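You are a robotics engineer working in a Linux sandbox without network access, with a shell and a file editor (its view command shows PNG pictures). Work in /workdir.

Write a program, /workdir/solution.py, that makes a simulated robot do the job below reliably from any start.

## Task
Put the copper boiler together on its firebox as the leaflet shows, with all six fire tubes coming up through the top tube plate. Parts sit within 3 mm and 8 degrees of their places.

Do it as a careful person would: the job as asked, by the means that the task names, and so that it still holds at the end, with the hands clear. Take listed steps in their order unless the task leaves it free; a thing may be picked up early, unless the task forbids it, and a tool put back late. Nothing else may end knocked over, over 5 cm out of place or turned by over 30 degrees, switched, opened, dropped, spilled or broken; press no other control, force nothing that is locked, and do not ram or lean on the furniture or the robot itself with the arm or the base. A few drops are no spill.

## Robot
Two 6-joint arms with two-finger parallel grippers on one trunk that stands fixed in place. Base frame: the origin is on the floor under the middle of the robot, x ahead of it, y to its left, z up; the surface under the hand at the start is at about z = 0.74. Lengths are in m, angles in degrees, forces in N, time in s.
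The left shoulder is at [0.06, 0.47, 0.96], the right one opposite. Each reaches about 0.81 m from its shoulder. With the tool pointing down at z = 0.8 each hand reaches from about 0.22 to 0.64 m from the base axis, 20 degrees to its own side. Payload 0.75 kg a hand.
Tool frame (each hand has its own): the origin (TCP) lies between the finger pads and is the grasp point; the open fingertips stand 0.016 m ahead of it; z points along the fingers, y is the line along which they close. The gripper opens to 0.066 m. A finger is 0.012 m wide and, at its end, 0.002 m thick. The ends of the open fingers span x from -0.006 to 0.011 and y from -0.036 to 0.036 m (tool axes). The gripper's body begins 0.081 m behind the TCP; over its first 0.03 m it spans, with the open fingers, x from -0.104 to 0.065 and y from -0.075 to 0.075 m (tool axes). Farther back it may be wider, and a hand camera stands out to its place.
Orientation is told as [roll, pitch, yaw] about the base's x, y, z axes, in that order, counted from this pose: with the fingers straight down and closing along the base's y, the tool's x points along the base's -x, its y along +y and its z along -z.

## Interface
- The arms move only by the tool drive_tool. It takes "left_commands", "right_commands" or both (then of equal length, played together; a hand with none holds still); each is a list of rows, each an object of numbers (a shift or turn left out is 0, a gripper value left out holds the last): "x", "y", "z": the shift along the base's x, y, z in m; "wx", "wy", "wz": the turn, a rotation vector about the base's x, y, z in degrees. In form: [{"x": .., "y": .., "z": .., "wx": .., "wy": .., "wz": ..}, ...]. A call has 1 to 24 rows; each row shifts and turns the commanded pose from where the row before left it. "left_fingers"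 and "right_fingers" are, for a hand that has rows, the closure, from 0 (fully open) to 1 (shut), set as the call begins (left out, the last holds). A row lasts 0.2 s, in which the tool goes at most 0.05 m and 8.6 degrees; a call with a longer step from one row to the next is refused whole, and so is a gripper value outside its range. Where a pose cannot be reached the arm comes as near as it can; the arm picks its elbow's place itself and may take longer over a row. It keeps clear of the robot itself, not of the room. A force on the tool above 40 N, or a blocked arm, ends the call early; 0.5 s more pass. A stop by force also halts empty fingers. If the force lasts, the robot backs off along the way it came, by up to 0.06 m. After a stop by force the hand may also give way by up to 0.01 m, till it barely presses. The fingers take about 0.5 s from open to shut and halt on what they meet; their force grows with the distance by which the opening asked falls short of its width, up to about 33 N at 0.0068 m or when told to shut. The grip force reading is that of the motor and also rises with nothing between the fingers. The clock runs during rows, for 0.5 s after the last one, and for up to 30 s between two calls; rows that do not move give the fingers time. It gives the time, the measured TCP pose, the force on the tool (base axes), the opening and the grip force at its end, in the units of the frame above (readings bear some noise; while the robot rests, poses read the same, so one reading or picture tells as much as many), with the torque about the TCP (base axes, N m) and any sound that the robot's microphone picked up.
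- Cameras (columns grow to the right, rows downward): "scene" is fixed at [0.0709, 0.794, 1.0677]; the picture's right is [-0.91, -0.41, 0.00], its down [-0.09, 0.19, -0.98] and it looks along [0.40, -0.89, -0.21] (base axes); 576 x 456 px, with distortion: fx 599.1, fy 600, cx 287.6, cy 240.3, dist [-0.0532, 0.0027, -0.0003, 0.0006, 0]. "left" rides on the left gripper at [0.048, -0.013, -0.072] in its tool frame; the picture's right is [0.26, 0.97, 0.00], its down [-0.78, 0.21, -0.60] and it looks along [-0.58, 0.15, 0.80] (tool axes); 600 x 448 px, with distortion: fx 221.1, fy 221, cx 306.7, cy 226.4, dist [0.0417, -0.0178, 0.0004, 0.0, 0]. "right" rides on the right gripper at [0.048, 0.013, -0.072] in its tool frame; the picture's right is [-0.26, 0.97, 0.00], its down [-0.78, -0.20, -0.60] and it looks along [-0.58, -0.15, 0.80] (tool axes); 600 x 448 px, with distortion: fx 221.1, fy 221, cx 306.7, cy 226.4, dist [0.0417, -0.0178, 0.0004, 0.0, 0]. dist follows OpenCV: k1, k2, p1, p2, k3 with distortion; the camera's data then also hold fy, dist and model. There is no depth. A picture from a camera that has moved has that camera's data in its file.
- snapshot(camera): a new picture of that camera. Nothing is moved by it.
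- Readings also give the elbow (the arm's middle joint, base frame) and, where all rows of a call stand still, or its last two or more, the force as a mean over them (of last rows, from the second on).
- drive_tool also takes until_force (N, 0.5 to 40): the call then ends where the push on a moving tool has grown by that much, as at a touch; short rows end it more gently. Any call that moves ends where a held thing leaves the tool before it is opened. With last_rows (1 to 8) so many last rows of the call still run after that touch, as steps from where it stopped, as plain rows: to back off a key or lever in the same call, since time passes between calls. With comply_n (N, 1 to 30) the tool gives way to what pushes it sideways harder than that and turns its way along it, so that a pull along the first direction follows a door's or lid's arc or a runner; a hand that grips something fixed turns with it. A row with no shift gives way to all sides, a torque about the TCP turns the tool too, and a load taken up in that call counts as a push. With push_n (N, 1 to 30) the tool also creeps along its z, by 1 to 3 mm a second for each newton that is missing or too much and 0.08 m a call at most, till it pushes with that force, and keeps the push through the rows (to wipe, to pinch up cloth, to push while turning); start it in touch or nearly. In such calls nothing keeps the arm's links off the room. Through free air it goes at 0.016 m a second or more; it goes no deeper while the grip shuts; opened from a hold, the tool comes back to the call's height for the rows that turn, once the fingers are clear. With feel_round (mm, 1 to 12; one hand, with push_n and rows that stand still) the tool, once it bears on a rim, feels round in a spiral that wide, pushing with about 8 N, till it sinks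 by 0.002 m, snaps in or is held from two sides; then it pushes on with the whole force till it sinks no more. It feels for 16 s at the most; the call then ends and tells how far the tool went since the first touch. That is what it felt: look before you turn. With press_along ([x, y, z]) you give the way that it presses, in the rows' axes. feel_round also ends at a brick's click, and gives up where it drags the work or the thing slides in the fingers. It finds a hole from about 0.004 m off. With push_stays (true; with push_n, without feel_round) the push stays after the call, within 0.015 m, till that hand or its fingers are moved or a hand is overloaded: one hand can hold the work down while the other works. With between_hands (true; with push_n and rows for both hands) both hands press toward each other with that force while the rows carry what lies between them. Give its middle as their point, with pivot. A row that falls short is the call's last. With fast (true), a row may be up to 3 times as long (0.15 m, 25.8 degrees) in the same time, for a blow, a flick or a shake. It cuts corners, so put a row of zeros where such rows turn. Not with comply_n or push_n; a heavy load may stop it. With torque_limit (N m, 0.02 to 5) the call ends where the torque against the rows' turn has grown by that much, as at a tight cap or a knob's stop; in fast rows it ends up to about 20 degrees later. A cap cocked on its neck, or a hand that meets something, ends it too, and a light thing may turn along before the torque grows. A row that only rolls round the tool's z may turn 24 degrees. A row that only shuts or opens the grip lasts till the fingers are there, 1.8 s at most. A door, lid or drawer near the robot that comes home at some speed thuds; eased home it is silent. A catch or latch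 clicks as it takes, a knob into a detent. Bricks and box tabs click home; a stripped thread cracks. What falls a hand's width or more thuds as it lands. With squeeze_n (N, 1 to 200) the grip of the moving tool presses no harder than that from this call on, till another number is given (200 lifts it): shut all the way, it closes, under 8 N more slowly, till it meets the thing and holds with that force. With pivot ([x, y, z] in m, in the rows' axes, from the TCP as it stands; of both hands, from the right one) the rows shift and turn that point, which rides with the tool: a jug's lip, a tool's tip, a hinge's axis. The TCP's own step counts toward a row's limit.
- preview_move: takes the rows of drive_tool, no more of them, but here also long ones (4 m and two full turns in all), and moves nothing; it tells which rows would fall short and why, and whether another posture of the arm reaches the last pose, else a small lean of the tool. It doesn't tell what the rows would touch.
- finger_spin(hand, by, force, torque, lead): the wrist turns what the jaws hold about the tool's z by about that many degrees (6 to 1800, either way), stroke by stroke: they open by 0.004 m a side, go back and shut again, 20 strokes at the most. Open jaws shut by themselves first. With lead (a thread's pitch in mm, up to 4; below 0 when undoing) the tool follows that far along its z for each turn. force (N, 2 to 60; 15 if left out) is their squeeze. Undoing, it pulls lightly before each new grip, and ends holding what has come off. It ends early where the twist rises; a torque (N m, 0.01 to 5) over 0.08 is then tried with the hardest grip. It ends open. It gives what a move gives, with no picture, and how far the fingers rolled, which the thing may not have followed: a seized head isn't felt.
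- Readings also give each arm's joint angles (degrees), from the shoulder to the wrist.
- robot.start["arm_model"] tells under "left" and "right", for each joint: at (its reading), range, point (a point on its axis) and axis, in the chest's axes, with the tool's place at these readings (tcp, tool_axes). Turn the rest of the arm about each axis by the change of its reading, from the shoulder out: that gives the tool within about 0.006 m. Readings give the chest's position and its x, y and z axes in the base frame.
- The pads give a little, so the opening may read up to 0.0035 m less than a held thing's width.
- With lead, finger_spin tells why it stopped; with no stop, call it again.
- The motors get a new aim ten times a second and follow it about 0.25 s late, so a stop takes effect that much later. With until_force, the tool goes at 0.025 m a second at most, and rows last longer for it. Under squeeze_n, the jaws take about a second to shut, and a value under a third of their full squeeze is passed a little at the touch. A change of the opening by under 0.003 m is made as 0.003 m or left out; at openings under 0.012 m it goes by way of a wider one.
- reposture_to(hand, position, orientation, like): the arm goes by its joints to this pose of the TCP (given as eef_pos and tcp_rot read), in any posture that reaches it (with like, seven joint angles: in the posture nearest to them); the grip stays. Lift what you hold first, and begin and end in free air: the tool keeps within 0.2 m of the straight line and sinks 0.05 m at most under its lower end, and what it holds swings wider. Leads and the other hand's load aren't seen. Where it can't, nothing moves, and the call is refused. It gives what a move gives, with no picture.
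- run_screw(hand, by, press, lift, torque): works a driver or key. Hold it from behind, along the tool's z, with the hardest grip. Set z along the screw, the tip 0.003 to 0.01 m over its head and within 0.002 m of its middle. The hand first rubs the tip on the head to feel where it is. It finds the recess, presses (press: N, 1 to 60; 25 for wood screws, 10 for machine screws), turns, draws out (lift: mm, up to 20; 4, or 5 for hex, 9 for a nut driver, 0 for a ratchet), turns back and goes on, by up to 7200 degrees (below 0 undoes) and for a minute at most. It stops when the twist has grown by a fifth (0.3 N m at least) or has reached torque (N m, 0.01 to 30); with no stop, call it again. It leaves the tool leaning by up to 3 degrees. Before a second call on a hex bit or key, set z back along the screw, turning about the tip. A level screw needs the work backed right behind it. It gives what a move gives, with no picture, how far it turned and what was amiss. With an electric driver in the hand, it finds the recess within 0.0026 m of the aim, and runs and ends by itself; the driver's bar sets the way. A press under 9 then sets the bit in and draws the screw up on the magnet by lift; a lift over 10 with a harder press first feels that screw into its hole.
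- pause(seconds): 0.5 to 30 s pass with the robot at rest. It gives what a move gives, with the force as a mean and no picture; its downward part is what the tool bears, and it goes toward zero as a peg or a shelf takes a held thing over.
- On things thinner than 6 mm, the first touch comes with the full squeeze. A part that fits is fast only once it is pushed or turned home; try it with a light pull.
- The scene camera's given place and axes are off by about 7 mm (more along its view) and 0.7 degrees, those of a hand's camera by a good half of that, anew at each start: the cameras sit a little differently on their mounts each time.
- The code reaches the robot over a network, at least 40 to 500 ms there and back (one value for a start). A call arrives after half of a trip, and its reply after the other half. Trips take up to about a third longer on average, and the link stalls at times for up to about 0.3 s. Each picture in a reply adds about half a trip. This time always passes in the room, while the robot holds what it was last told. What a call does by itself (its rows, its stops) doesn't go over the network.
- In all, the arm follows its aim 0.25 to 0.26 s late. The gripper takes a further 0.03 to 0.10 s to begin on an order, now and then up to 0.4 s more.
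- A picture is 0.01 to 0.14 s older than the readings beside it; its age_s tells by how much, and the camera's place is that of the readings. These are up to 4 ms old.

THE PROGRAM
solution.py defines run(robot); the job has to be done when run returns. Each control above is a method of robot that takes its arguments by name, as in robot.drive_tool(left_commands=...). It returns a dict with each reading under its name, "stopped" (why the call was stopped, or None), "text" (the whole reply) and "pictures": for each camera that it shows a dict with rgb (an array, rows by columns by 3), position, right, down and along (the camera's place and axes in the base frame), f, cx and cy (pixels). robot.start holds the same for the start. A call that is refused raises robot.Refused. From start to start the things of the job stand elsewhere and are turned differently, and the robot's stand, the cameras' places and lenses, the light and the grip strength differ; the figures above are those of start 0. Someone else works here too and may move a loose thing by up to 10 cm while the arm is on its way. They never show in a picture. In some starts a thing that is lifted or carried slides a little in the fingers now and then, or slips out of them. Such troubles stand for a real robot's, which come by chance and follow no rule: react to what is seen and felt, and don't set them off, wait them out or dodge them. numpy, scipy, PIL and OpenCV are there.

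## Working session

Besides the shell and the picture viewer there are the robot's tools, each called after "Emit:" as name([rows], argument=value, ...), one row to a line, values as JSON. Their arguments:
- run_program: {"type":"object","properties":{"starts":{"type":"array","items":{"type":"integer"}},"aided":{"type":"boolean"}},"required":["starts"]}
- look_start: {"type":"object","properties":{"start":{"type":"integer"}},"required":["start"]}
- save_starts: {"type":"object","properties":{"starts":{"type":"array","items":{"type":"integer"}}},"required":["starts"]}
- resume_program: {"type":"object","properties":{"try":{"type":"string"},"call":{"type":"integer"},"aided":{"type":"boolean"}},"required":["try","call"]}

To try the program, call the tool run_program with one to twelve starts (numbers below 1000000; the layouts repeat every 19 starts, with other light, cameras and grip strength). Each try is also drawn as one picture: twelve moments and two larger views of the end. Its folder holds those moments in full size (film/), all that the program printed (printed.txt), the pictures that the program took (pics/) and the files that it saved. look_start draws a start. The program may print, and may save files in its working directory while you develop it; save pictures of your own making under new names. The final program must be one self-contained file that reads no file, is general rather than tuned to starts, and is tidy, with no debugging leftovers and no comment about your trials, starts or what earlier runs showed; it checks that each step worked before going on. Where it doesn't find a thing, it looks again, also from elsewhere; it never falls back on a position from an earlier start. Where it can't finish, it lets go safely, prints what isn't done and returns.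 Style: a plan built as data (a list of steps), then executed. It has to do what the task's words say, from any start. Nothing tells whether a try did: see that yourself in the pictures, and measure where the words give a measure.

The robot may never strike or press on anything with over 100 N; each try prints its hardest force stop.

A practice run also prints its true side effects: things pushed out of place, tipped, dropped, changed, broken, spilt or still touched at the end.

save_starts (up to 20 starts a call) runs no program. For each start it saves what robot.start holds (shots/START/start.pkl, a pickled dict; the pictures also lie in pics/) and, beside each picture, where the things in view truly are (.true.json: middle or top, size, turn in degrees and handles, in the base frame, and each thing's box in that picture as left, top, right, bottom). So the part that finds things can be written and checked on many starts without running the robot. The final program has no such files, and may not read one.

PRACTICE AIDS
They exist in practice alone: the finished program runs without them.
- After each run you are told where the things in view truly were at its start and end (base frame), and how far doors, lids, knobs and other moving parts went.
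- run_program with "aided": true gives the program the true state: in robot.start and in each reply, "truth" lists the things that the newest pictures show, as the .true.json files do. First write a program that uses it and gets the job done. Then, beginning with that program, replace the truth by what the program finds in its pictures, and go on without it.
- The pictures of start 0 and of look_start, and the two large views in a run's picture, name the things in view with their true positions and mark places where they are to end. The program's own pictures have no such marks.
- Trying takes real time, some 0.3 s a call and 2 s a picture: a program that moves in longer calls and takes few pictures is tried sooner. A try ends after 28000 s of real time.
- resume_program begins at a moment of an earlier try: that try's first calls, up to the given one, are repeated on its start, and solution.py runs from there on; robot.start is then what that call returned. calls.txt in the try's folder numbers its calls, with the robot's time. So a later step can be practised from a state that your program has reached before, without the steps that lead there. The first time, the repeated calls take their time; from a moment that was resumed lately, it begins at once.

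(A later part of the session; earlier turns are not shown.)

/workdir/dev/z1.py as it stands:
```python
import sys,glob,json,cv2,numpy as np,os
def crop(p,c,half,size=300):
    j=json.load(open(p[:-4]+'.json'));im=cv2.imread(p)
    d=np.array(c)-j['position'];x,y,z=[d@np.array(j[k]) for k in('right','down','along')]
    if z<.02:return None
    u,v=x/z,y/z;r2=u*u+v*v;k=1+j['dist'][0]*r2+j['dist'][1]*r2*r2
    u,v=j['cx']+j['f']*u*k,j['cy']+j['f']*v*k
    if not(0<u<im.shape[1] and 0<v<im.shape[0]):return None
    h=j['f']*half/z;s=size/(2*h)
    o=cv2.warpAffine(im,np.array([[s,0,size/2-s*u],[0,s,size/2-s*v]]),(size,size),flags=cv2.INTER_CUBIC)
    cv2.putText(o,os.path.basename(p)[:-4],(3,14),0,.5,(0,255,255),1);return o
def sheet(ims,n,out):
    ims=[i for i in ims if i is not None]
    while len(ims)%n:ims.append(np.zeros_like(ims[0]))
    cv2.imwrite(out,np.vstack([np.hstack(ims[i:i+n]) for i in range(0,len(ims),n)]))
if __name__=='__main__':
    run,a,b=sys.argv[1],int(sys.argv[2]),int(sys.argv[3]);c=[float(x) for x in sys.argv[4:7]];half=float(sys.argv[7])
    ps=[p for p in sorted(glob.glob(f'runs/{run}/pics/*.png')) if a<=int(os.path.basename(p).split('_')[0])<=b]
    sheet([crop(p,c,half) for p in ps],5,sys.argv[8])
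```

Emit:
run_program(starts=[112,113,114,115,116,117,118,119,120,121,122,123], aided=false)

```text
start 112: the program ran to its end; ended at 851 s after 382 calls; force stops 0; side effects: none; picture: runs/028_start112/film.png
truly, at the start (base frame, m): copper fire tube middle [0.421, 0.102, 0.795], turned -90.0 degrees; copper fire tube middle [0.421, -0.168, 0.795], turned -90.0 degrees; copper fire tube middle [0.455, 0.102, 0.795], turned -90.0 degrees; copper fire tube middle [0.455, -0.168, 0.795], turned -90.0 degrees; copper fire tube middle [0.489, 0.102, 0.795], turned -90.0 degrees; copper fire tube middle [0.489, -0.168, 0.795], turned -90.0 degrees; copper boiler shell middle [0.515, 0.228, 0.794], turned 17.0 degrees; top tube plate middle [0.362, -0.311, 0.762], turned 5.0 degrees; black smoke hood middle [0.513, -0.293, 0.769], turned 165.0 degrees; brass topped funnel pipe middle [0.469, 0.321, 0.772], turned -73.0 degrees; boiler firebox middle [0.485, -0.033, 0.784], turned -90.0 degrees; boiler kit board middle [0.435, -0.033, 0.754], turned -90.0 degrees; boiler leaflet middle [0.697, -0.097, 0.873], turned -89.0 degrees
truly, at the end (base frame, m): copper boiler shell middle [0.486, -0.033, 0.838], turned 23.0 degrees; top tube plate middle [0.485, -0.032, 0.89], turned -30.0 degrees; black smoke hood middle [0.486, -0.032, 0.907], turned 165.0 degrees; brass topped funnel pipe middle [0.486, -0.032, 0.946], turned -150.0 degrees; boiler kit board middle [0.435, -0.033, 0.754], turned -90.0 degrees; boiler firebox middle [0.485, -0.033, 0.784], turned -90.0 degrees
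The boiler is put together.

start 113: the program ran to its end; ended at 929 s after 404 calls; force stops 0; side effects: none; picture: runs/028_start113/film.png
truly, at the start (base frame, m): copper fire tube middle [0.371, 0.152, 0.795], turned -90.0 degrees; copper fire tube middle [0.371, -0.118, 0.795], turned -90.0 degrees; copper fire tube middle [0.405, 0.152, 0.795], turned -90.0 degrees; copper fire tube middle [0.405, -0.118, 0.795], turned -90.0 degrees; copper fire tube middle [0.439, 0.152, 0.795], turned -90.0 degrees; copper fire tube middle [0.439, -0.118, 0.795], turned -90.0 degrees; copper boiler shell middle [0.505, 0.296, 0.794], turned -167.0 degrees; top tube plate middle [0.325, -0.267, 0.762], turned 19.0 degrees; black smoke hood middle [0.494, -0.276, 0.769], turned 9.0 degrees; brass topped funnel pipe middle [0.31, 0.299, 0.781], turned -34.0 degrees; boiler firebox middle [0.435, 0.017, 0.784], turned -90.0 degrees; boiler kit board middle [0.385, 0.017, 0.754], turned -90.0 degrees; boiler leaflet middle [0.648, 0.007, 0.873], turned -91.0 degrees
truly, at the end (base frame, m): copper boiler shell middle [0.435, 0.017, 0.838], turned 147.0 degrees; top tube plate middle [0.435, 0.017, 0.89], turned -30.0 degrees; black smoke hood middle [0.435, 0.016, 0.907], turned -7.0 degrees; brass topped funnel pipe middle [0.435, 0.016, 0.946], turned -104.0 degrees; boiler kit board middle [0.385, 0.017, 0.754], turned -90.0 degrees; boiler firebox middle [0.435, 0.017, 0.784], turned -90.0 degrees; yellow duster middle [0.378, -0.675, 0.766], its own corners [[0.354, -0.721, 0.741], [0.268, -0.661, 0.744], [0.413, -0.682, 0.81], [0.429, -0.762, 0.747]], 19% lying open
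The boiler is put together.

start 114: the program ran to its end; ended at 710 s after 367 calls; force stops 0; side effects: none; picture: runs/028_start114/film.png
truly, at the start (base frame, m): copper fire tube middle [0.421, 0.102, 0.795], turned -90.0 degrees; copper fire tube middle [0.421, -0.168, 0.795], turned -90.0 degrees; copper fire tube middle [0.455, 0.102, 0.795], turned -90.0 degrees; copper fire tube middle [0.455, -0.168, 0.795], turned -90.0 degrees; copper fire tube middle [0.489, 0.102, 0.795], turned -90.0 degrees; copper fire tube middle [0.489, -0.168, 0.795], turned -90.0 degrees; copper boiler shell middle [0.515, 0.264, 0.794], turned -107.0 degrees; top tube plate middle [0.364, -0.304, 0.762], turned -66.0 degrees; black smoke hood middle [0.558, -0.316, 0.769], turned 158.0 degrees; brass topped funnel pipe middle [0.376, 0.313, 0.772], turned 34.0 degrees; boiler firebox middle [0.485, -0.033, 0.784], turned -90.0 degrees; boiler kit board middle [0.435, -0.033, 0.754], turned -90.0 degrees; boiler leaflet middle [0.697, -0.033, 0.873], turned -90.0 degrees
truly, at the end (base frame, m): copper boiler shell middle [0.485, -0.032, 0.838], turned -87.0 degrees; top tube plate middle [0.484, -0.032, 0.89], turned -30.0 degrees; black smoke hood middle [0.484, -0.033, 0.907], turned 172.0 degrees; brass topped funnel pipe middle [0.485, -0.033, 0.946], turned -32.0 degrees; boiler kit board middle [0.435, -0.033, 0.754], turned -90.0 degrees; boiler firebox middle [0.485, -0.033, 0.784], turned -90.0 degrees
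The boiler is put together.

start 115: the program ran to its end; ended at 710 s after 354 calls; force stops 0; side effects: none; picture: runs/028_start115/film.png
truly, at the start (base frame, m): copper fire tube middle [0.421, 0.102, 0.795], turned -90.0 degrees; copper fire tube middle [0.421, -0.168, 0.795], turned -90.0 degrees; copper fire tube middle [0.455, 0.102, 0.795], turned -90.0 degrees; copper fire tube middle [0.455, -0.168, 0.795], turned -90.0 degrees; copper fire tube middle [0.489, 0.102, 0.795], turned -90.0 degrees; copper fire tube middle [0.489, -0.168, 0.795], turned -90.0 degrees; copper boiler shell middle [0.367, 0.265, 0.794], turned 62.0 degrees; top tube plate middle [0.404, -0.362, 0.76], turned -25.0 degrees; black smoke hood middle [0.496, -0.332, 0.769], turned 70.0 degrees; brass topped funnel pipe middle [0.451, 0.265, 0.781], turned 94.0 degrees; boiler firebox middle [0.485, -0.033, 0.784], turned -90.0 degrees; boiler kit board middle [0.435, -0.033, 0.754], turned -90.0 degrees; boiler leaflet middle [0.697, -0.033, 0.873], turned -90.0 degrees
truly, at the end (base frame, m): copper boiler shell middle [0.485, -0.033, 0.838], turned -15.0 degrees; top tube plate middle [0.486, -0.033, 0.89], turned -30.0 degrees; black smoke hood middle [0.486, -0.033, 0.907], turned 62.0 degrees; brass topped funnel pipe middle [0.487, -0.033, 0.946], turned 118.0 degrees; boiler kit board middle [0.435, -0.033, 0.754], turned -90.0 degrees; boiler firebox middle [0.485, -0.033, 0.784], turned -90.0 degrees
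The boiler is put together.

start 116: the program ran to its end; ended at 842 s after 362 calls; force stops 0; side effects: none; picture: runs/028_start116/film.png
truly, at the start (base frame, m): copper fire tube middle [0.321, 0.102, 0.795], turned -90.0 degrees; copper fire tube middle [0.321, -0.168, 0.795], turned -90.0 degrees; copper fire tube middle [0.355, 0.102, 0.795], turned -90.0 degrees; copper fire tube middle [0.355, -0.168, 0.795], turned -90.0 degrees; copper fire tube middle [0.389, 0.102, 0.795], turned -90.0 degrees; copper fire tube middle [0.389, -0.168, 0.795], turned -90.0 degrees; copper boiler shell middle [0.369, 0.235, 0.794], turned 16.0 degrees; top tube plate middle [0.297, -0.33, 0.762], turned 12.0 degrees; black smoke hood middle [0.439, -0.319, 0.769], turned -158.0 degrees; brass topped funnel pipe middle [0.376, 0.307, 0.772], turned 172.0 degrees; boiler firebox middle [0.385, -0.033, 0.784], turned -90.0 degrees; boiler kit board middle [0.335, -0.033, 0.754], turned -90.0 degrees; boiler leaflet middle [0.599, -0.026, 0.873], turned -89.0 degrees
truly, at the end (base frame, m): copper boiler shell middle [0.385, -0.033, 0.838], turned 31.0 degrees; top tube plate middle [0.386, -0.032, 0.89], turned 90.0 degrees; black smoke hood middle [0.386, -0.032, 0.907], turned -162.0 degrees; brass topped funnel pipe middle [0.386, -0.033, 0.946], turned 90.0 degrees; boiler firebox middle [0.385, -0.033, 0.784], turned -90.0 degrees; boiler kit board middle [0.335, -0.033, 0.754], turned -90.0 degrees
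The boiler is put together.

start 117: the program ran to its end; ended at 811 s after 372 calls; force stops 0; side effects: none; picture: runs/028_start117/film.png
truly, at the start (base frame, m): copper fire tube middle [0.371, 0.052, 0.795], turned -90.0 degrees; copper fire tube middle [0.371, -0.218, 0.795], turned -90.0 degrees; copper fire tube middle [0.405, 0.052, 0.795], turned -90.0 degrees; copper fire tube middle [0.405, -0.218, 0.795], turned -90.0 degrees; copper fire tube middle [0.439, 0.052, 0.795], turned -90.0 degrees; copper fire tube middle [0.439, -0.218, 0.795], turned -90.0 degrees; copper boiler shell middle [0.477, 0.255, 0.791], turned 78.0 degrees; top tube plate middle [0.391, -0.325, 0.762], turned 45.0 degrees; black smoke hood middle [0.424, -0.423, 0.765], turned -84.0 degrees; brass topped funnel pipe middle [0.296, 0.268, 0.772], turned 150.0 degrees; boiler firebox middle [0.435, -0.083, 0.784], turned -90.0 degrees; boiler kit board middle [0.385, -0.083, 0.754], turned -90.0 degrees; boiler leaflet middle [0.647, -0.089, 0.873], turned -91.0 degrees
truly, at the end (base frame, m): copper boiler shell middle [0.435, -0.083, 0.838], turned -1.0 degrees; top tube plate middle [0.435, -0.083, 0.89], turned -30.0 degrees; black smoke hood middle [0.435, -0.083, 0.907], turned -81.0 degrees; brass topped funnel pipe middle [0.435, -0.083, 0.946], turned 179.0 degrees; boiler kit board middle [0.385, -0.083, 0.754], turned -90.0 degrees; boiler firebox middle [0.435, -0.083, 0.784], turned -90.0 degrees
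The boiler is put together.

start 118: the program ran to its end; ended at 781 s after 372 calls; force stops 0; side effects: none; picture: runs/028_start118/film.png
truly, at the start (base frame, m): copper fire tube middle [0.371, 0.052, 0.795], turned -90.0 degrees; copper fire tube middle [0.371, -0.218, 0.795], turned -90.0 degrees; copper fire tube middle [0.405, 0.052, 0.795], turned -90.0 degrees; copper fire tube middle [0.405, -0.218, 0.795], turned -90.0 degrees; copper fire tube middle [0.439, 0.052, 0.795], turned -90.0 degrees; copper fire tube middle [0.439, -0.218, 0.795], turned -90.0 degrees; copper boiler shell middle [0.503, 0.209, 0.794], turned 94.0 degrees; top tube plate middle [0.343, -0.395, 0.762], turned -39.0 degrees; black smoke hood middle [0.464, -0.382, 0.769], turned 165.0 degrees; brass topped funnel pipe middle [0.395, 0.177, 0.781], turned 70.0 degrees; boiler firebox middle [0.435, -0.083, 0.784], turned -90.0 degrees; boiler kit board middle [0.385, -0.083, 0.754], turned -90.0 degrees; boiler leaflet middle [0.648, -0.134, 0.873], turned -90.0 degrees
truly, at the end (base frame, m): copper boiler shell middle [0.435, -0.083, 0.838], turned 105.0 degrees; top tube plate middle [0.435, -0.083, 0.89], turned 29.0 degrees; black smoke hood middle [0.434, -0.083, 0.907], turned 140.0 degrees; brass topped funnel pipe middle [0.434, -0.084, 0.946], turned -9.0 degrees; boiler kit board middle [0.385, -0.083, 0.754], turned -90.0 degrees; boiler firebox middle [0.435, -0.083, 0.784], turned -90.0 degrees
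The boiler is put together.

start 119: the program ran to its end; ended at 1037 s after 444 calls; force stops 0; side effects: none; picture: runs/028_start119/film.png
truly, at the start (base frame, m): copper fire tube middle [0.321, 0.102, 0.795], turned -90.0 degrees; copper fire tube middle [0.321, -0.168, 0.795], turned -90.0 degrees; copper fire tube middle [0.355, 0.102, 0.795], turned -90.0 degrees; copper fire tube middle [0.355, -0.168, 0.795], turned -90.0 degrees; copper fire tube middle [0.389, 0.102, 0.795], turned -90.0 degrees; copper fire tube middle [0.389, -0.168, 0.795], turned -90.0 degrees; copper boiler shell middle [0.299, 0.302, 0.791], turned -99.0 degrees; top tube plate middle [0.267, -0.288, 0.762], turned 8.0 degrees; black smoke hood middle [0.404, -0.376, 0.765], turned -117.0 degrees; brass topped funnel pipe middle [0.456, 0.279, 0.781], turned -34.0 degrees; boiler firebox middle [0.385, -0.033, 0.784], turned -90.0 degrees; boiler kit board middle [0.335, -0.033, 0.754], turned -90.0 degrees; boiler leaflet middle [0.597, -0.033, 0.873], turned -90.0 degrees
truly, at the end (base frame, m): copper boiler shell middle [0.385, -0.033, 0.838], turned -93.0 degrees; top tube plate middle [0.385, -0.033, 0.89], turned -90.0 degrees; black smoke hood middle [0.385, -0.033, 0.907], turned -2.0 degrees; brass topped funnel pipe middle [0.386, -0.033, 0.946], turned -110.0 degrees; boiler firebox middle [0.385, -0.033, 0.784], turned -90.0 degrees; boiler kit board middle [0.335, -0.033, 0.754], turned -90.0 degrees
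smoke hood: the right arm was stopped (stopped in row 10 (right hand): the held thing left the tool; the commanded pose is now the measured one).
The boiler is put together.

start 120: the program ran to its end; ended at 935 s after 411 calls; force stops 0; side effects: none; picture: runs/028_start120/film.png
truly, at the start (base frame, m): copper fire tube middle [0.371, 0.152, 0.795], turned -90.0 degrees; copper fire tube middle [0.371, -0.118, 0.795], turned -90.0 degrees; copper fire tube middle [0.405, 0.152, 0.795], turned -90.0 degrees; copper fire tube middle [0.405, -0.118, 0.795], turned -90.0 degrees; copper fire tube middle [0.439, 0.152, 0.795], turned -90.0 degrees; copper fire tube middle [0.439, -0.118, 0.795], turned -90.0 degrees; copper boiler shell middle [0.459, 0.298, 0.794], turned 66.0 degrees; top tube plate middle [0.312, -0.256, 0.762], turned -11.0 degrees; black smoke hood middle [0.426, -0.32, 0.766], turned 39.0 degrees; brass topped funnel pipe middle [0.37, 0.331, 0.781], turned -18.0 degrees; boiler firebox middle [0.435, 0.017, 0.784], turned -90.0 degrees; boiler kit board middle [0.385, 0.017, 0.754], turned -90.0 degrees; boiler leaflet middle [0.646, 0.041, 0.873], turned -91.0 degrees
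truly, at the end (base frame, m): copper boiler shell middle [0.435, 0.017, 0.838], turned 20.0 degrees; top tube plate middle [0.435, 0.018, 0.89], turned -90.0 degrees; black smoke hood middle [0.436, 0.018, 0.907], turned 31.0 degrees; brass topped funnel pipe middle [0.436, 0.017, 0.946], turned -94.0 degrees; boiler kit board middle [0.385, 0.017, 0.754], turned -90.0 degrees; boiler firebox middle [0.435, 0.017, 0.784], turned -90.0 degrees; yellow duster middle [0.378, -0.675, 0.766], its own corners [[0.354, -0.721, 0.741], [0.268, -0.661, 0.744], [0.413, -0.682, 0.81], [0.429, -0.762, 0.747]], 19% lying open
top tube plate: the top tube plate is not where it was.
The boiler is put together.

start 121: the program ran to its end; ended at 765 s after 371 calls; force stops 0; side effects: none; picture: runs/028_start121/film.png
truly, at the start (base frame, m): copper fire tube middle [0.421, 0.052, 0.795], turned -90.0 degrees; copper fire tube middle [0.421, -0.218, 0.795], turned -90.0 degrees; copper fire tube middle [0.455, 0.052, 0.795], turned -90.0 degrees; copper fire tube middle [0.455, -0.218, 0.795], turned -90.0 degrees; copper fire tube middle [0.489, 0.052, 0.795], turned -90.0 degrees; copper fire tube middle [0.489, -0.218, 0.795], turned -90.0 degrees; copper boiler shell middle [0.479, 0.154, 0.794], turned -64.0 degrees; top tube plate middle [0.379, -0.418, 0.759], turned 121.0 degrees; black smoke hood middle [0.482, -0.371, 0.769], turned -17.0 degrees; brass topped funnel pipe middle [0.383, 0.218, 0.781], turned -96.0 degrees; boiler firebox middle [0.485, -0.083, 0.784], turned -90.0 degrees; boiler kit board middle [0.435, -0.083, 0.754], turned -90.0 degrees
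truly, at the end (base frame, m): copper boiler shell middle [0.485, -0.083, 0.838], turned -113.0 degrees; top tube plate middle [0.484, -0.083, 0.89], turned 90.0 degrees; black smoke hood middle [0.484, -0.083, 0.907], turned 58.0 degrees; brass topped funnel pipe middle [0.484, -0.083, 0.946], turned -150.0 degrees; boiler kit board middle [0.435, -0.083, 0.754], turned -90.0 degrees; boiler firebox middle [0.485, -0.083, 0.784], turned -90.0 degrees
The boiler is put together.

start 122: the program ran to its end; ended at 803 s after 386 calls; force stops 0; side effects: none; picture: runs/028_start122/film.png
truly, at the start (base frame, m): copper fire tube middle [0.421, 0.002, 0.795], turned -90.0 degrees; copper fire tube middle [0.421, -0.268, 0.795], turned -90.0 degrees; copper fire tube middle [0.455, 0.002, 0.795], turned -90.0 degrees; copper fire tube middle [0.455, -0.268, 0.795], turned -90.0 degrees; copper fire tube middle [0.489, 0.002, 0.795], turned -90.0 degrees; copper fire tube middle [0.489, -0.268, 0.795], turned -90.0 degrees; copper boiler shell middle [0.458, 0.142, 0.794], turned 146.0 degrees; top tube plate middle [0.391, -0.401, 0.762], turned -158.0 degrees; black smoke hood middle [0.559, -0.412, 0.769], turned 28.0 degrees; brass topped funnel pipe middle [0.353, 0.129, 0.781], turned -100.0 degrees; boiler firebox middle [0.485, -0.133, 0.784], turned -90.0 degrees; boiler kit board middle [0.435, -0.133, 0.754], turned -90.0 degrees; boiler leaflet middle [0.697, -0.133, 0.873], turned -90.0 degrees
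truly, at the end (base frame, m): copper boiler shell middle [0.485, -0.133, 0.838], turned 153.0 degrees; top tube plate middle [0.486, -0.133, 0.89], turned -90.0 degrees; black smoke hood middle [0.486, -0.133, 0.907], turned 50.0 degrees; brass topped funnel pipe middle [0.486, -0.133, 0.946], turned -116.0 degrees; boiler kit board middle [0.435, -0.133, 0.754], turned -90.0 degrees; boiler firebox middle [0.485, -0.133, 0.784], turned -90.0 degrees
The boiler is put together.

start 123: the program ran to its end; ended at 879 s after 388 calls; force stops 0; side effects: none; picture: runs/028_start123/film.png
truly, at the start (base frame, m): copper fire tube middle [0.321, 0.102, 0.795], turned -90.0 degrees; copper fire tube middle [0.321, -0.168, 0.795], turned -90.0 degrees; copper fire tube middle [0.355, 0.102, 0.795], turned -90.0 degrees; copper fire tube middle [0.355, -0.168, 0.795], turned -90.0 degrees; copper fire tube middle [0.389, 0.102, 0.795], turned -90.0 degrees; copper fire tube middle [0.389, -0.168, 0.795], turned -90.0 degrees; copper boiler shell middle [0.389, 0.275, 0.794], turned 93.0 degrees; top tube plate middle [0.323, -0.297, 0.762], turned 178.0 degrees; black smoke hood middle [0.429, -0.334, 0.769], turned -24.0 degrees; brass topped funnel pipe middle [0.322, 0.243, 0.781], turned -26.0 degrees; boiler firebox middle [0.385, -0.033, 0.784], turned -90.0 degrees; boiler kit board middle [0.335, -0.033, 0.754], turned -90.0 degrees; boiler leaflet middle [0.593, -0.016, 0.873], turned -90.0 degrees
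truly, at the end (base frame, m): copper boiler shell middle [0.385, -0.033, 0.838], turned 27.0 degrees; top tube plate middle [0.385, -0.033, 0.89], turned 90.0 degrees; black smoke hood middle [0.386, -0.033, 0.907], turned 60.0 degrees; brass topped funnel pipe middle [0.386, -0.033, 0.946], turned -101.0 degrees; boiler firebox middle [0.385, -0.033, 0.784], turned -90.0 degrees; boiler kit board middle [0.335, -0.033, 0.754], turned -90.0 degrees
The boiler is put together.
```

```bash
cd /workdir; cat > dev/z8.py <<'EOF'
import sys,glob,os,json,cv2,numpy as np
from z1 import crop,sheet
ims=[]
for d in sorted(glob.glob('runs/%s_*'%sys.argv[1])):
    s=int(d.split('start')[1]);fb=json.loads(sys.argv[2])[str(s%19)]
    ps=sorted(glob.glob(d+'/pics/*.png'),key=lambda p:int(os.path.basename(p).split('_')[0]))[3:]
    n=[int(os.path.basename(p).split('_')[0]) for p in ps];groups=[[]];i=0
    while i<len(ps):
        if i+1<len(ps) and n[i+1]==n[i]+1 and 'left' in ps[i] and 'right' in ps[i+1]: groups[-1].append(ps[i:i+2]);i+=2
        else: groups.append([]);i+=1
    pair=[g for g in groups if len(g)>=3][-3][-1]
    for p in pair:
        im=crop(p,(*fb,.887),.05,260)
        im=np.zeros((260,260,3),np.uint8) if im is None else (255*(im/255)**.8).astype(np.uint8)
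        cv2.putText(im,str(s),(3,250),0,.6,(0,255,255),2);ims.append(im)
sheet(ims,6,'v/plates.png')
EOF
cat > dev/fb.json <<'EOF'
{"5":[0.385,-0.033],"6":[0.435,0.017],"7":[0.485,-0.083],"8":[0.485,-0.133],"9":[0.385,-0.033],"10":[0.335,0.017],"11":[0.435,-0.083],"12":[0.435,-0.133],"13":[0.435,-0.033],"14":[0.385,-0.083],"15":[0.435,-0.083],"16":[0.385,0.017],"17":[0.485,-0.033],"18":[0.435,0.017],"0":[0.485,-0.033],"1":[0.485,-0.033],"2":[0.385,-0.033],"3":[0.435,-0.083],"4":[0.435,-0.083]}
EOF
PYTHONPATH=dev python3 dev/z8.py 028 "$(cat dev/fb.json)"
```

```text
Traceback (most recent call last):
  File "/workdir/dev/z8.py", line 1, in <module>
    import sys,glob,os,json,cv2,numpy as np
ModuleNotFoundError: No module named 'cv2'
```

View /workdir/v/plates.png

```text
The path /workdir/v/plates.png does not exist. Please provide a valid path.
```

```bash
cd /workdir; python3 dev/z8.py 028 "$(cat dev/fb.json)"; ls -la v/plates.png
```

```text
-rw-r--r-- 1 agent agent 2172240 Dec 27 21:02 v/plates.png
```

View /workdir/v/plates.png

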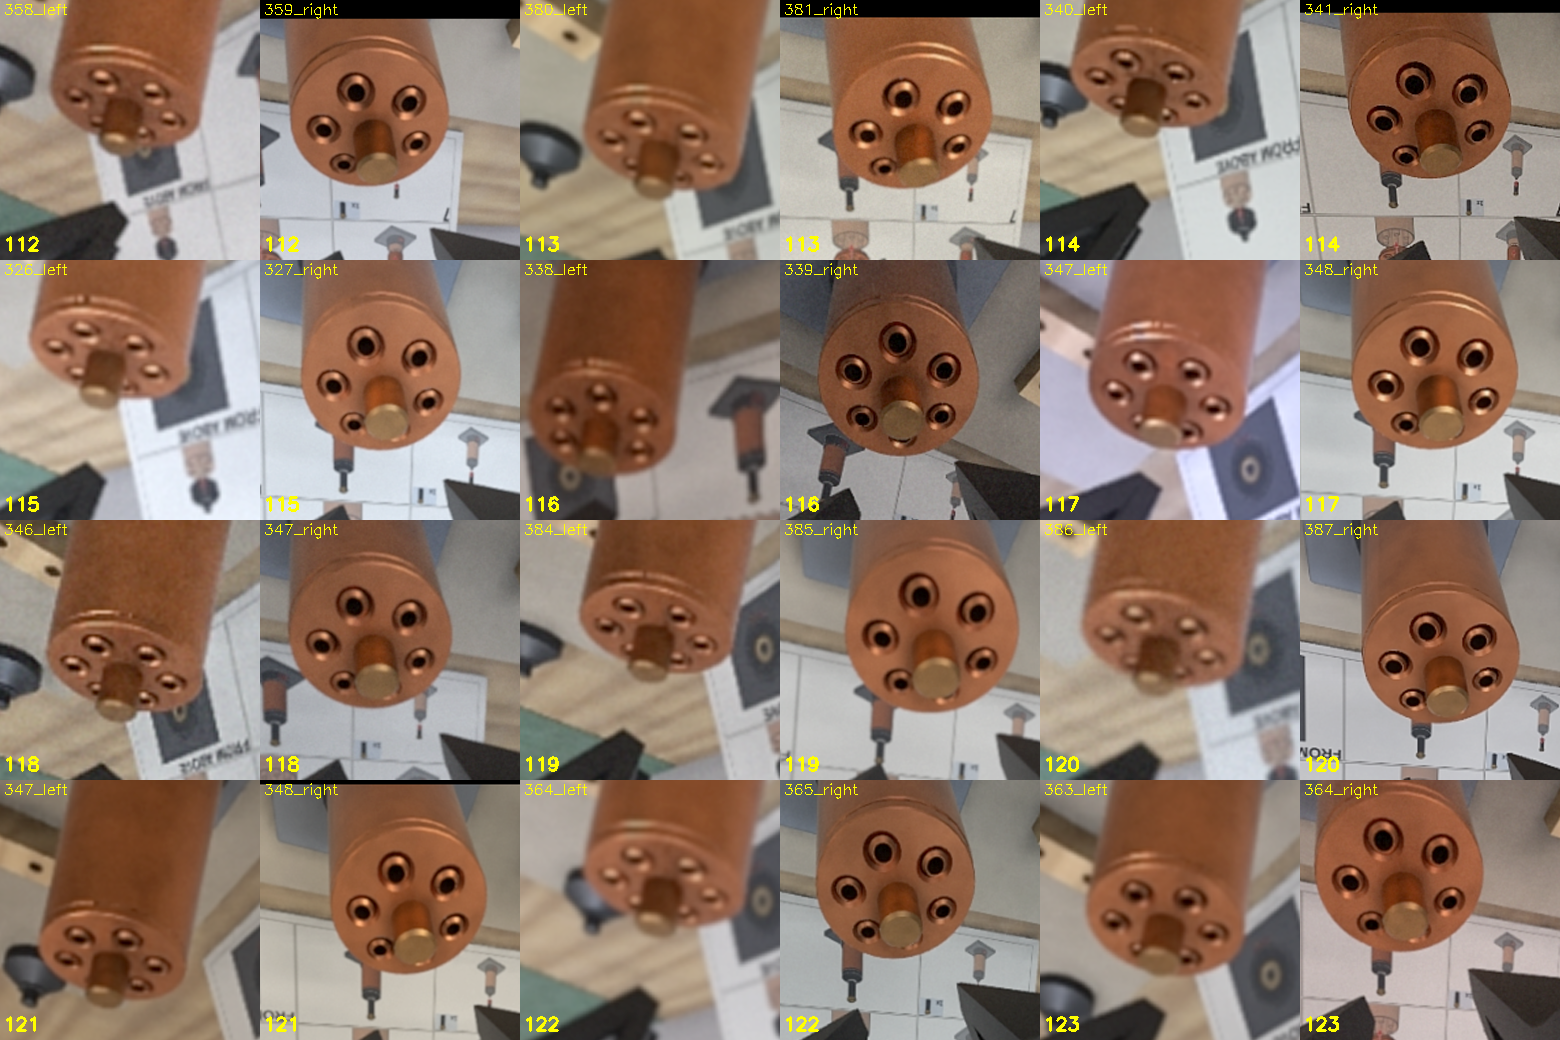

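Emit:
run_program(starts=[124,125,126,127,128,129,130,131,132,133,134,135], aided=false)

```text
start 124: the program ran to its end; ended at 730 s after 368 calls; force stops 0; side effects: none; picture: runs/029_start124/film.png
truly, at the start (base frame, m): copper fire tube middle [0.271, 0.152, 0.795], turned -90.0 degrees; copper fire tube middle [0.271, -0.118, 0.795], turned -90.0 degrees; copper fire tube middle [0.305, 0.152, 0.795], turned -90.0 degrees; copper fire tube middle [0.305, -0.118, 0.795], turned -90.0 degrees; copper fire tube middle [0.339, 0.152, 0.795], turned -90.0 degrees; copper fire tube middle [0.339, -0.118, 0.795], turned -90.0 degrees; copper boiler shell middle [0.35, 0.3, 0.794], turned 41.0 degrees; top tube plate middle [0.235, -0.301, 0.762], turned 65.0 degrees; black smoke hood middle [0.392, -0.235, 0.769], turned 132.0 degrees; brass topped funnel pipe middle [0.282, 0.321, 0.781], turned -179.0 degrees; boiler firebox middle [0.335, 0.017, 0.784], turned -90.0 degrees; boiler kit board middle [0.285, 0.017, 0.754], turned -90.0 degrees; boiler leaflet middle [0.544, 0.039, 0.873], turned -89.0 degrees
truly, at the end (base frame, m): copper boiler shell middle [0.334, 0.017, 0.838], turned -33.0 degrees; top tube plate middle [0.334, 0.017, 0.89], turned -30.0 degrees; black smoke hood middle [0.334, 0.016, 0.907], turned -154.0 degrees; brass topped funnel pipe middle [0.334, 0.016, 0.946], turned 98.0 degrees; boiler firebox middle [0.335, 0.017, 0.784], turned -90.0 degrees; boiler kit board middle [0.285, 0.017, 0.754], turned -90.0 degrees; yellow duster middle [0.278, -0.675, 0.766], its own corners [[0.254, -0.721, 0.741], [0.168, -0.661, 0.744], [0.313, -0.682, 0.81], [0.329, -0.762, 0.747]], 19% lying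 open; boiler leaflet middle [0.544, 0.039, 0.873], turned -89.0 degrees
The boiler is put together.

start 125: the program ran to its end; ended at 793 s after 374 calls; force stops 0; side effects: none; picture: runs/029_start125/film.png
truly, at the start (base frame, m): copper fire tube middle [0.371, 0.052, 0.795], turned -90.0 degrees; copper fire tube middle [0.371, -0.218, 0.795], turned -90.0 degrees; copper fire tube middle [0.405, 0.052, 0.795], turned -90.0 degrees; copper fire tube middle [0.405, -0.218, 0.795], turned -90.0 degrees; copper fire tube middle [0.439, 0.052, 0.795], turned -90.0 degrees; copper fire tube middle [0.439, -0.218, 0.795], turned -90.0 degrees; copper boiler shell middle [0.501, 0.218, 0.794], turned 158.0 degrees; top tube plate middle [0.368, -0.363, 0.762], turned -60.0 degrees; black smoke hood middle [0.499, -0.326, 0.769], turned -111.0 degrees; brass topped funnel pipe middle [0.333, 0.271, 0.752], turned 11.0 degrees; boiler firebox middle [0.435, -0.083, 0.784], turned -90.0 degrees; boiler kit board middle [0.385, -0.083, 0.754], turned -90.0 degrees; boiler leaflet middle [0.649, -0.099, 0.873], turned -89.0 degrees
truly, at the end (base frame, m): copper boiler shell middle [0.435, -0.083, 0.838], turned 91.0 degrees; top tube plate middle [0.435, -0.083, 0.89], turned 30.0 degrees; black smoke hood middle [0.436, -0.083, 0.907], turned -52.0 degrees; brass topped funnel pipe middle [0.436, -0.083, 0.946], turned 176.0 degrees; boiler kit board middle [0.385, -0.083, 0.754], turned -90.0 degrees; boiler firebox middle [0.435, -0.083, 0.784], turned -90.0 degrees
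The boiler is put together.

start 126: the program ran to its end; ended at 788 s after 365 calls; force stops 0; side effects: none; picture: runs/029_start126/film.png
truly, at the start (base frame, m): copper fire tube middle [0.371, 0.002, 0.795], turned -90.0 degrees; copper fire tube middle [0.371, -0.268, 0.795], turned -90.0 degrees; copper fire tube middle [0.405, 0.002, 0.795], turned -90.0 degrees; copper fire tube middle [0.405, -0.268, 0.795], turned -90.0 degrees; copper fire tube middle [0.439, 0.002, 0.795], turned -90.0 degrees; copper fire tube middle [0.439, -0.268, 0.795], turned -90.0 degrees; copper boiler shell middle [0.476, 0.172, 0.794], turned -29.0 degrees; top tube plate middle [0.366, -0.435, 0.762], turned 177.0 degrees; black smoke hood middle [0.464, -0.438, 0.769], turned 177.0 degrees; brass topped funnel pipe middle [0.292, 0.131, 0.781], turned -95.0 degrees; boiler firebox middle [0.435, -0.133, 0.784], turned -90.0 degrees; boiler kit board middle [0.385, -0.133, 0.754], turned -90.0 degrees; boiler leaflet middle [0.648, -0.114, 0.873], turned -91.0 degrees
truly, at the end (base frame, m): copper boiler shell middle [0.435, -0.132, 0.838], turned -107.0 degrees; top tube plate middle [0.435, -0.132, 0.89], turned 150.0 degrees; black smoke hood middle [0.436, -0.132, 0.907], turned -85.0 degrees; brass topped funnel pipe middle [0.436, -0.133, 0.946], turned -41.0 degrees; boiler kit board middle [0.385, -0.133, 0.754], turned -90.0 degrees; boiler firebox middle [0.435, -0.133, 0.784], turned -90.0 degrees
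The boiler is put together.

start 127: the program ran to its end; ended at 752 s after 358 calls; force stops 0; side effects: none; picture: runs/029_start127/film.png
truly, at the start (base frame, m): copper fire tube middle [0.371, 0.102, 0.795], turned -90.0 degrees; copper fire tube middle [0.371, -0.168, 0.795], turned -90.0 degrees; copper fire tube middle [0.405, 0.102, 0.795], turned -90.0 degrees; copper fire tube middle [0.405, -0.168, 0.795], turned -90.0 degrees; copper fire tube middle [0.439, 0.102, 0.795], turned -90.0 degrees; copper fire tube middle [0.439, -0.168, 0.795], turned -90.0 degrees; copper boiler shell middle [0.522, 0.28, 0.791], turned 158.0 degrees; top tube plate middle [0.324, -0.279, 0.762], turned -112.0 degrees; black smoke hood middle [0.453, -0.363, 0.767], turned -164.0 degrees; brass topped funnel pipe middle [0.446, 0.236, 0.781], turned 170.0 degrees; boiler firebox middle [0.435, -0.033, 0.784], turned -90.0 degrees; boiler kit board middle [0.385, -0.033, 0.754], turned -90.0 degrees; boiler leaflet middle [0.651, -0.035, 0.873], turned -90.0 degrees
truly, at the end (base frame, m): copper boiler shell middle [0.435, -0.033, 0.838], turned 93.0 degrees; top tube plate middle [0.435, -0.032, 0.89], turned -30.0 degrees; black smoke hood middle [0.436, -0.032, 0.907], turned -169.0 degrees; brass topped funnel pipe middle [0.436, -0.032, 0.946], turned -177.0 degrees; boiler kit board middle [0.385, -0.033, 0.754], turned -90.0 degrees; boiler firebox middle [0.435, -0.033, 0.784], turned -90.0 degrees
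The boiler is put together.

start 128: the program ran to its end; ended at 761 s after 387 calls; force stops 0; side effects: none; picture: runs/029_start128/film.png
truly, at the start (base frame, m): copper fire tube middle [0.321, 0.052, 0.795], turned -90.0 degrees; copper fire tube middle [0.321, -0.218, 0.795], turned -90.0 degrees; copper fire tube middle [0.355, 0.052, 0.795], turned -90.0 degrees; copper fire tube middle [0.355, -0.218, 0.795], turned -90.0 degrees; copper fire tube middle [0.389, 0.052, 0.795], turned -90.0 degrees; copper fire tube middle [0.389, -0.218, 0.795], turned -90.0 degrees; copper boiler shell middle [0.424, 0.19, 0.794], turned 143.0 degrees; top tube plate middle [0.345, -0.415, 0.759], turned 39.0 degrees; black smoke hood middle [0.32, -0.319, 0.769], turned 73.0 degrees; brass topped funnel pipe middle [0.294, 0.191, 0.781], turned -170.0 degrees; boiler firebox middle [0.385, -0.083, 0.784], turned -90.0 degrees; boiler kit board middle [0.335, -0.083, 0.754], turned -90.0 degrees; boiler leaflet middle [0.597, -0.083, 0.873], turned -90.0 degrees
truly, at the end (base frame, m): copper boiler shell middle [0.385, -0.083, 0.838], turned 80.0 degrees; top tube plate middle [0.385, -0.083, 0.89], turned 30.0 degrees; black smoke hood middle [0.386, -0.083, 0.907], turned 32.0 degrees; brass topped funnel pipe middle [0.386, -0.083, 0.946], turned -125.0 degrees; boiler firebox middle [0.385, -0.083, 0.784], turned -90.0 degrees; boiler kit board middle [0.335, -0.083, 0.754], turned -90.0 degrees; boiler leaflet middle [0.597, -0.083, 0.873], turned -90.0 degrees
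The boiler is put together.

start 129: the program ran to its end; ended at 726 s after 368 calls; force stops 0; side effects: none; picture: runs/029_start129/film.png
truly, at the start (base frame, m): copper fire tube middle [0.371, 0.052, 0.795], turned -90.0 degrees; copper fire tube middle [0.371, -0.218, 0.795], turned -90.0 degrees; copper fire tube middle [0.405, 0.052, 0.795], turned -90.0 degrees; copper fire tube middle [0.405, -0.218, 0.795], turned -90.0 degrees; copper fire tube middle [0.439, 0.052, 0.795], turned -90.0 degrees; copper fire tube middle [0.439, -0.218, 0.795], turned -90.0 degrees; copper boiler shell middle [0.343, 0.158, 0.794], turned 33.0 degrees; top tube plate middle [0.325, -0.412, 0.76], turned 143.0 degrees; black smoke hood middle [0.416, -0.339, 0.769], turned 178.0 degrees; brass topped funnel pipe middle [0.311, 0.271, 0.752], turned -149.0 degrees; boiler firebox middle [0.435, -0.083, 0.784], turned -90.0 degrees; boiler kit board middle [0.385, -0.083, 0.754], turned -90.0 degrees; boiler leaflet middle [0.647, -0.083, 0.873], turned -90.0 degrees
truly, at the end (base frame, m): copper boiler shell middle [0.435, -0.083, 0.838], turned -15.0 degrees; top tube plate middle [0.434, -0.083, 0.89], turned 90.0 degrees; black smoke hood middle [0.434, -0.083, 0.907], turned -106.0 degrees; brass topped funnel pipe middle [0.434, -0.083, 0.946], turned 128.0 degrees; boiler kit board middle [0.385, -0.083, 0.754], turned -90.0 degrees; boiler firebox middle [0.435, -0.083, 0.784], turned -90.0 degrees
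The boiler is put together.

start 130: the program ran to its end; ended at 1037 s after 432 calls; force stops 0; side effects: none; picture: runs/029_start130/film.png
truly, at the start (base frame, m): copper fire tube middle [0.321, 0.152, 0.795], turned -90.0 degrees; copper fire tube middle [0.321, -0.118, 0.795], turned -90.0 degrees; copper fire tube middle [0.355, 0.152, 0.795], turned -90.0 degrees; copper fire tube middle [0.355, -0.118, 0.795], turned -90.0 degrees; copper fire tube middle [0.389, 0.152, 0.795], turned -90.0 degrees; copper fire tube middle [0.389, -0.118, 0.795], turned -90.0 degrees; copper boiler shell middle [0.472, 0.304, 0.794], turned 172.0 degrees; top tube plate middle [0.282, -0.284, 0.762], turned -24.0 degrees; black smoke hood middle [0.387, -0.234, 0.769], turned 175.0 degrees; brass topped funnel pipe middle [0.242, 0.371, 0.752], turned 13.0 degrees; boiler firebox middle [0.385, 0.017, 0.784], turned -90.0 degrees; boiler kit board middle [0.335, 0.017, 0.754], turned -90.0 degrees; boiler leaflet middle [0.597, 0.017, 0.873], turned -90.0 degrees
truly, at the end (base frame, m): copper boiler shell middle [0.385, 0.017, 0.838], turned 165.0 degrees; top tube plate middle [0.385, 0.017, 0.89], turned 31.0 degrees; black smoke hood middle [0.384, 0.017, 0.907], turned -112.0 degrees; brass topped funnel pipe middle [0.384, 0.017, 0.946], turned 113.0 degrees; boiler firebox middle [0.385, 0.017, 0.784], turned -90.0 degrees; boiler kit board middle [0.335, 0.017, 0.754], turned -90.0 degrees; yellow duster middle [0.328, -0.675, 0.766], its own corners [[0.304, -0.721, 0.741], [0.218, -0.661, 0.744], [0.363, -0.682, 0.81], [0.379, -0.762, 0.747]], 19% lying open
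top tube plate: the top tube plate is not where it was.
funnel: the left arm fell short of its aim.
The boiler is put together.

start 131: the program ran to its end; ended at 873 s after 395 calls; force stops 0; side effects: none; picture: runs/029_start131/film.png
truly, at the start (base frame, m): copper fire tube middle [0.421, 0.102, 0.795], turned -90.0 degrees; copper fire tube middle [0.421, -0.168, 0.795], turned -90.0 degrees; copper fire tube middle [0.455, 0.102, 0.795], turned -90.0 degrees; copper fire tube middle [0.455, -0.168, 0.795], turned -90.0 degrees; copper fire tube middle [0.489, 0.102, 0.795], turned -90.0 degrees; copper fire tube middle [0.489, -0.168, 0.795], turned -90.0 degrees; copper boiler shell middle [0.515, 0.228, 0.794], turned 17.0 degrees; top tube plate middle [0.362, -0.311, 0.762], turned 5.0 degrees; black smoke hood middle [0.513, -0.293, 0.769], turned 165.0 degrees; brass topped funnel pipe middle [0.469, 0.321, 0.772], turned -73.0 degrees; boiler firebox middle [0.485, -0.033, 0.784], turned -90.0 degrees; boiler kit board middle [0.435, -0.033, 0.754], turned -90.0 degrees; boiler leaflet middle [0.697, -0.097, 0.873], turned -89.0 degrees
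truly, at the end (base frame, m): copper boiler shell middle [0.485, -0.033, 0.838], turned 25.0 degrees; top tube plate middle [0.485, -0.033, 0.89], turned -30.0 degrees; black smoke hood middle [0.486, -0.033, 0.907], turned 167.0 degrees; brass topped funnel pipe middle [0.486, -0.033, 0.946], turned -151.0 degrees; boiler kit board middle [0.435, -0.033, 0.754], turned -90.0 degrees; boiler firebox middle [0.485, -0.033, 0.784], turned -90.0 degrees
The boiler is put together.

start 132: the program ran to its end; ended at 808 s after 390 calls; force stops 0; side effects: none; picture: runs/029_start132/film.png
truly, at the start (base frame, m): copper fire tube middle [0.371, 0.152, 0.795], turned -90.0 degrees; copper fire tube middle [0.371, -0.118, 0.795], turned -90.0 degrees; copper fire tube middle [0.405, 0.152, 0.795], turned -90.0 degrees; copper fire tube middle [0.405, -0.118, 0.795], turned -90.0 degrees; copper fire tube middle [0.439, 0.152, 0.795], turned -90.0 degrees; copper fire tube middle [0.439, -0.118, 0.795], turned -90.0 degrees; copper boiler shell middle [0.505, 0.296, 0.794], turned -167.0 degrees; top tube plate middle [0.325, -0.267, 0.762], turned 19.0 degrees; black smoke hood middle [0.494, -0.276, 0.769], turned 9.0 degrees; brass topped funnel pipe middle [0.31, 0.299, 0.781], turned -34.0 degrees; boiler firebox middle [0.435, 0.017, 0.784], turned -90.0 degrees; boiler kit board middle [0.385, 0.017, 0.754], turned -90.0 degrees; boiler leaflet middle [0.648, 0.007, 0.873], turned -91.0 degrees
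truly, at the end (base frame, m): copper boiler shell middle [0.435, 0.017, 0.838], turned 149.0 degrees; top tube plate middle [0.434, 0.017, 0.89], turned -29.0 degrees; black smoke hood middle [0.435, 0.018, 0.907], turned 79.0 degrees; brass topped funnel pipe middle [0.435, 0.017, 0.946], turned 11.0 degrees; boiler kit board middle [0.385, 0.017, 0.754], turned -90.0 degrees; boiler firebox middle [0.435, 0.017, 0.784], turned -90.0 degrees; yellow duster middle [0.378, -0.675, 0.766], its own corners [[0.354, -0.721, 0.741], [0.268, -0.661, 0.744], [0.413, -0.682, 0.81], [0.429, -0.762, 0.747]], 19% lying open
The boiler is put together.

start 133: the program ran to its end; ended at 751 s after 364 calls; force stops 0; side effects: none; picture: runs/029_start133/film.png
truly, at the start (base frame, m): copper fire tube middle [0.421, 0.102, 0.795], turned -90.0 degrees; copper fire tube middle [0.421, -0.168, 0.795], turned -90.0 degrees; copper fire tube middle [0.455, 0.102, 0.795], turned -90.0 degrees; copper fire tube middle [0.455, -0.168, 0.795], turned -90.0 degrees; copper fire tube middle [0.489, 0.102, 0.795], turned -90.0 degrees; copper fire tube middle [0.489, -0.168, 0.795], turned -90.0 degrees; copper boiler shell middle [0.515, 0.264, 0.794], turned -107.0 degrees; top tube plate middle [0.364, -0.304, 0.762], turned -66.0 degrees; black smoke hood middle [0.558, -0.316, 0.769], turned 158.0 degrees; brass topped funnel pipe middle [0.376, 0.313, 0.772], turned 34.0 degrees; boiler firebox middle [0.485, -0.033, 0.784], turned -90.0 degrees; boiler kit board middle [0.435, -0.033, 0.754], turned -90.0 degrees; boiler leaflet middle [0.697, -0.033, 0.873], turned -90.0 degrees
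truly, at the end (base frame, m): copper boiler shell middle [0.485, -0.033, 0.838], turned -94.0 degrees; top tube plate middle [0.485, -0.033, 0.89], turned -30.0 degrees; black smoke hood middle [0.485, -0.033, 0.907], turned 177.0 degrees; brass topped funnel pipe middle [0.486, -0.033, 0.946], turned -28.0 degrees; boiler kit board middle [0.435, -0.033, 0.754], turned -90.0 degrees; boiler firebox middle [0.485, -0.033, 0.784], turned -90.0 degrees
The boiler is put together.

start 134: the program ran to its end; ended at 724 s after 352 calls; force stops 0; side effects: none; picture: runs/029_start134/film.png
truly, at the start (base frame, m): copper fire tube middle [0.421, 0.102, 0.795], turned -90.0 degrees; copper fire tube middle [0.421, -0.168, 0.795], turned -90.0 degrees; copper fire tube middle [0.455, 0.102, 0.795], turned -90.0 degrees; copper fire tube middle [0.455, -0.168, 0.795], turned -90.0 degrees; copper fire tube middle [0.489, 0.102, 0.795], turned -90.0 degrees; copper fire tube middle [0.489, -0.168, 0.795], turned -90.0 degrees; copper boiler shell middle [0.367, 0.265, 0.794], turned 62.0 degrees; top tube plate middle [0.404, -0.362, 0.76], turned -25.0 degrees; black smoke hood middle [0.496, -0.332, 0.769], turned 70.0 degrees; brass topped funnel pipe middle [0.451, 0.265, 0.781], turned 94.0 degrees; boiler kit board middle [0.435, -0.033, 0.754], turned -90.0 degrees; boiler firebox middle [0.485, -0.033, 0.784], turned -90.0 degrees
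truly, at the end (base frame, m): copper boiler shell middle [0.486, -0.033, 0.838], turned 76.0 degrees; top tube plate middle [0.486, -0.033, 0.89], turned -29.0 degrees; black smoke hood middle [0.486, -0.034, 0.907], turned 63.0 degrees; brass topped funnel pipe middle [0.486, -0.034, 0.946], turned 25.0 degrees; boiler kit board middle [0.435, -0.033, 0.754], turned -90.0 degrees; boiler firebox middle [0.485, -0.033, 0.784], turned -90.0 degrees
The boiler is put together.

start 135: the program ran to its end; ended at 796 s after 371 calls; force stops 0; side effects: none; picture: runs/029_start135/film.png
truly, at the start (base frame, m): copper fire tube middle [0.321, 0.102, 0.795], turned -90.0 degrees; copper fire tube middle [0.321, -0.168, 0.795], turned -90.0 degrees; copper fire tube middle [0.355, 0.102, 0.795], turned -90.0 degrees; copper fire tube middle [0.355, -0.168, 0.795], turned -90.0 degrees; copper fire tube middle [0.389, 0.102, 0.795], turned -90.0 degrees; copper fire tube middle [0.389, -0.168, 0.795], turned -90.0 degrees; copper boiler shell middle [0.369, 0.235, 0.794], turned 16.0 degrees; top tube plate middle [0.297, -0.33, 0.762], turned 12.0 degrees; black smoke hood middle [0.439, -0.319, 0.769], turned -158.0 degrees; brass topped funnel pipe middle [0.376, 0.307, 0.772], turned 172.0 degrees; boiler firebox middle [0.385, -0.033, 0.784], turned -90.0 degrees; boiler kit board middle [0.335, -0.033, 0.754], turned -90.0 degrees; boiler leaflet middle [0.599, -0.026, 0.873], turned -89.0 degrees
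truly, at the end (base frame, m): copper boiler shell middle [0.385, -0.033, 0.838], turned -47.0 degrees; top tube plate middle [0.384, -0.033, 0.89], turned -30.0 degrees; black smoke hood middle [0.384, -0.033, 0.907], turned -167.0 degrees; brass topped funnel pipe middle [0.385, -0.033, 0.946], turned -160.0 degrees; boiler firebox middle [0.385, -0.033, 0.784], turned -90.0 degrees; boiler kit board middle [0.335, -0.033, 0.754], turned -90.0 degrees
The boiler is put together.
```

```bash
cd /workdir; python3 dev/z8.py 029 "$(cat dev/fb.json)"; python3 -c "
import cv2;i=cv2.imread('v/plates.png');cv2.imwrite('v/plates.png',cv2.resize(i,None,fx=.8,fy=.8,interpolation=cv2.INTER_AREA))"; for r in 029_start130 024_start111; do n=$(awk 'NR>3 && /reposture/{print $1}' runs/$r/calls.txt | tail -1); echo $r $n; awk -v n=$n '$1>=n-16 && $1<=n+1 {printf "%s:%s:%s ", $1,$2,substr($4,1,5)}' runs/$r/calls.txt; echo; done; cp solution.py dev/final_029.py; md5sum solution.py
```

```text
029_start130 378
362:864.1:drive 363:864.5:snaps 364:865.0:snaps 365:869.4:drive 366:875.3:drive 367:877.6:drive 368:878.0:snaps 369:881.1:drive 370:881.6:snaps 371:884.2:drive 372:884.6:snaps 373:886.2:drive 374:888.3:drive 375:891.8:drive 376:897.5:drive 377:899.7:drive 378:900.8:repos 379:902.5:drive 
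024_start111 334
318:656.2:drive 319:659.5:drive 320:659.7:snaps 321:660.0:snaps 322:663.9:drive 323:669.6:drive 324:672.1:drive 325:672.3:snaps 326:675.4:drive 327:675.6:snaps 328:678.0:drive 329:678.2:snaps 330:679.6:drive 331:681.5:drive 332:684.8:drive 333:688.8:drive 334:689.7:repos 335:691.2:drive 
8517029f17b9e9c0754161df36f8e207  solution.py
```

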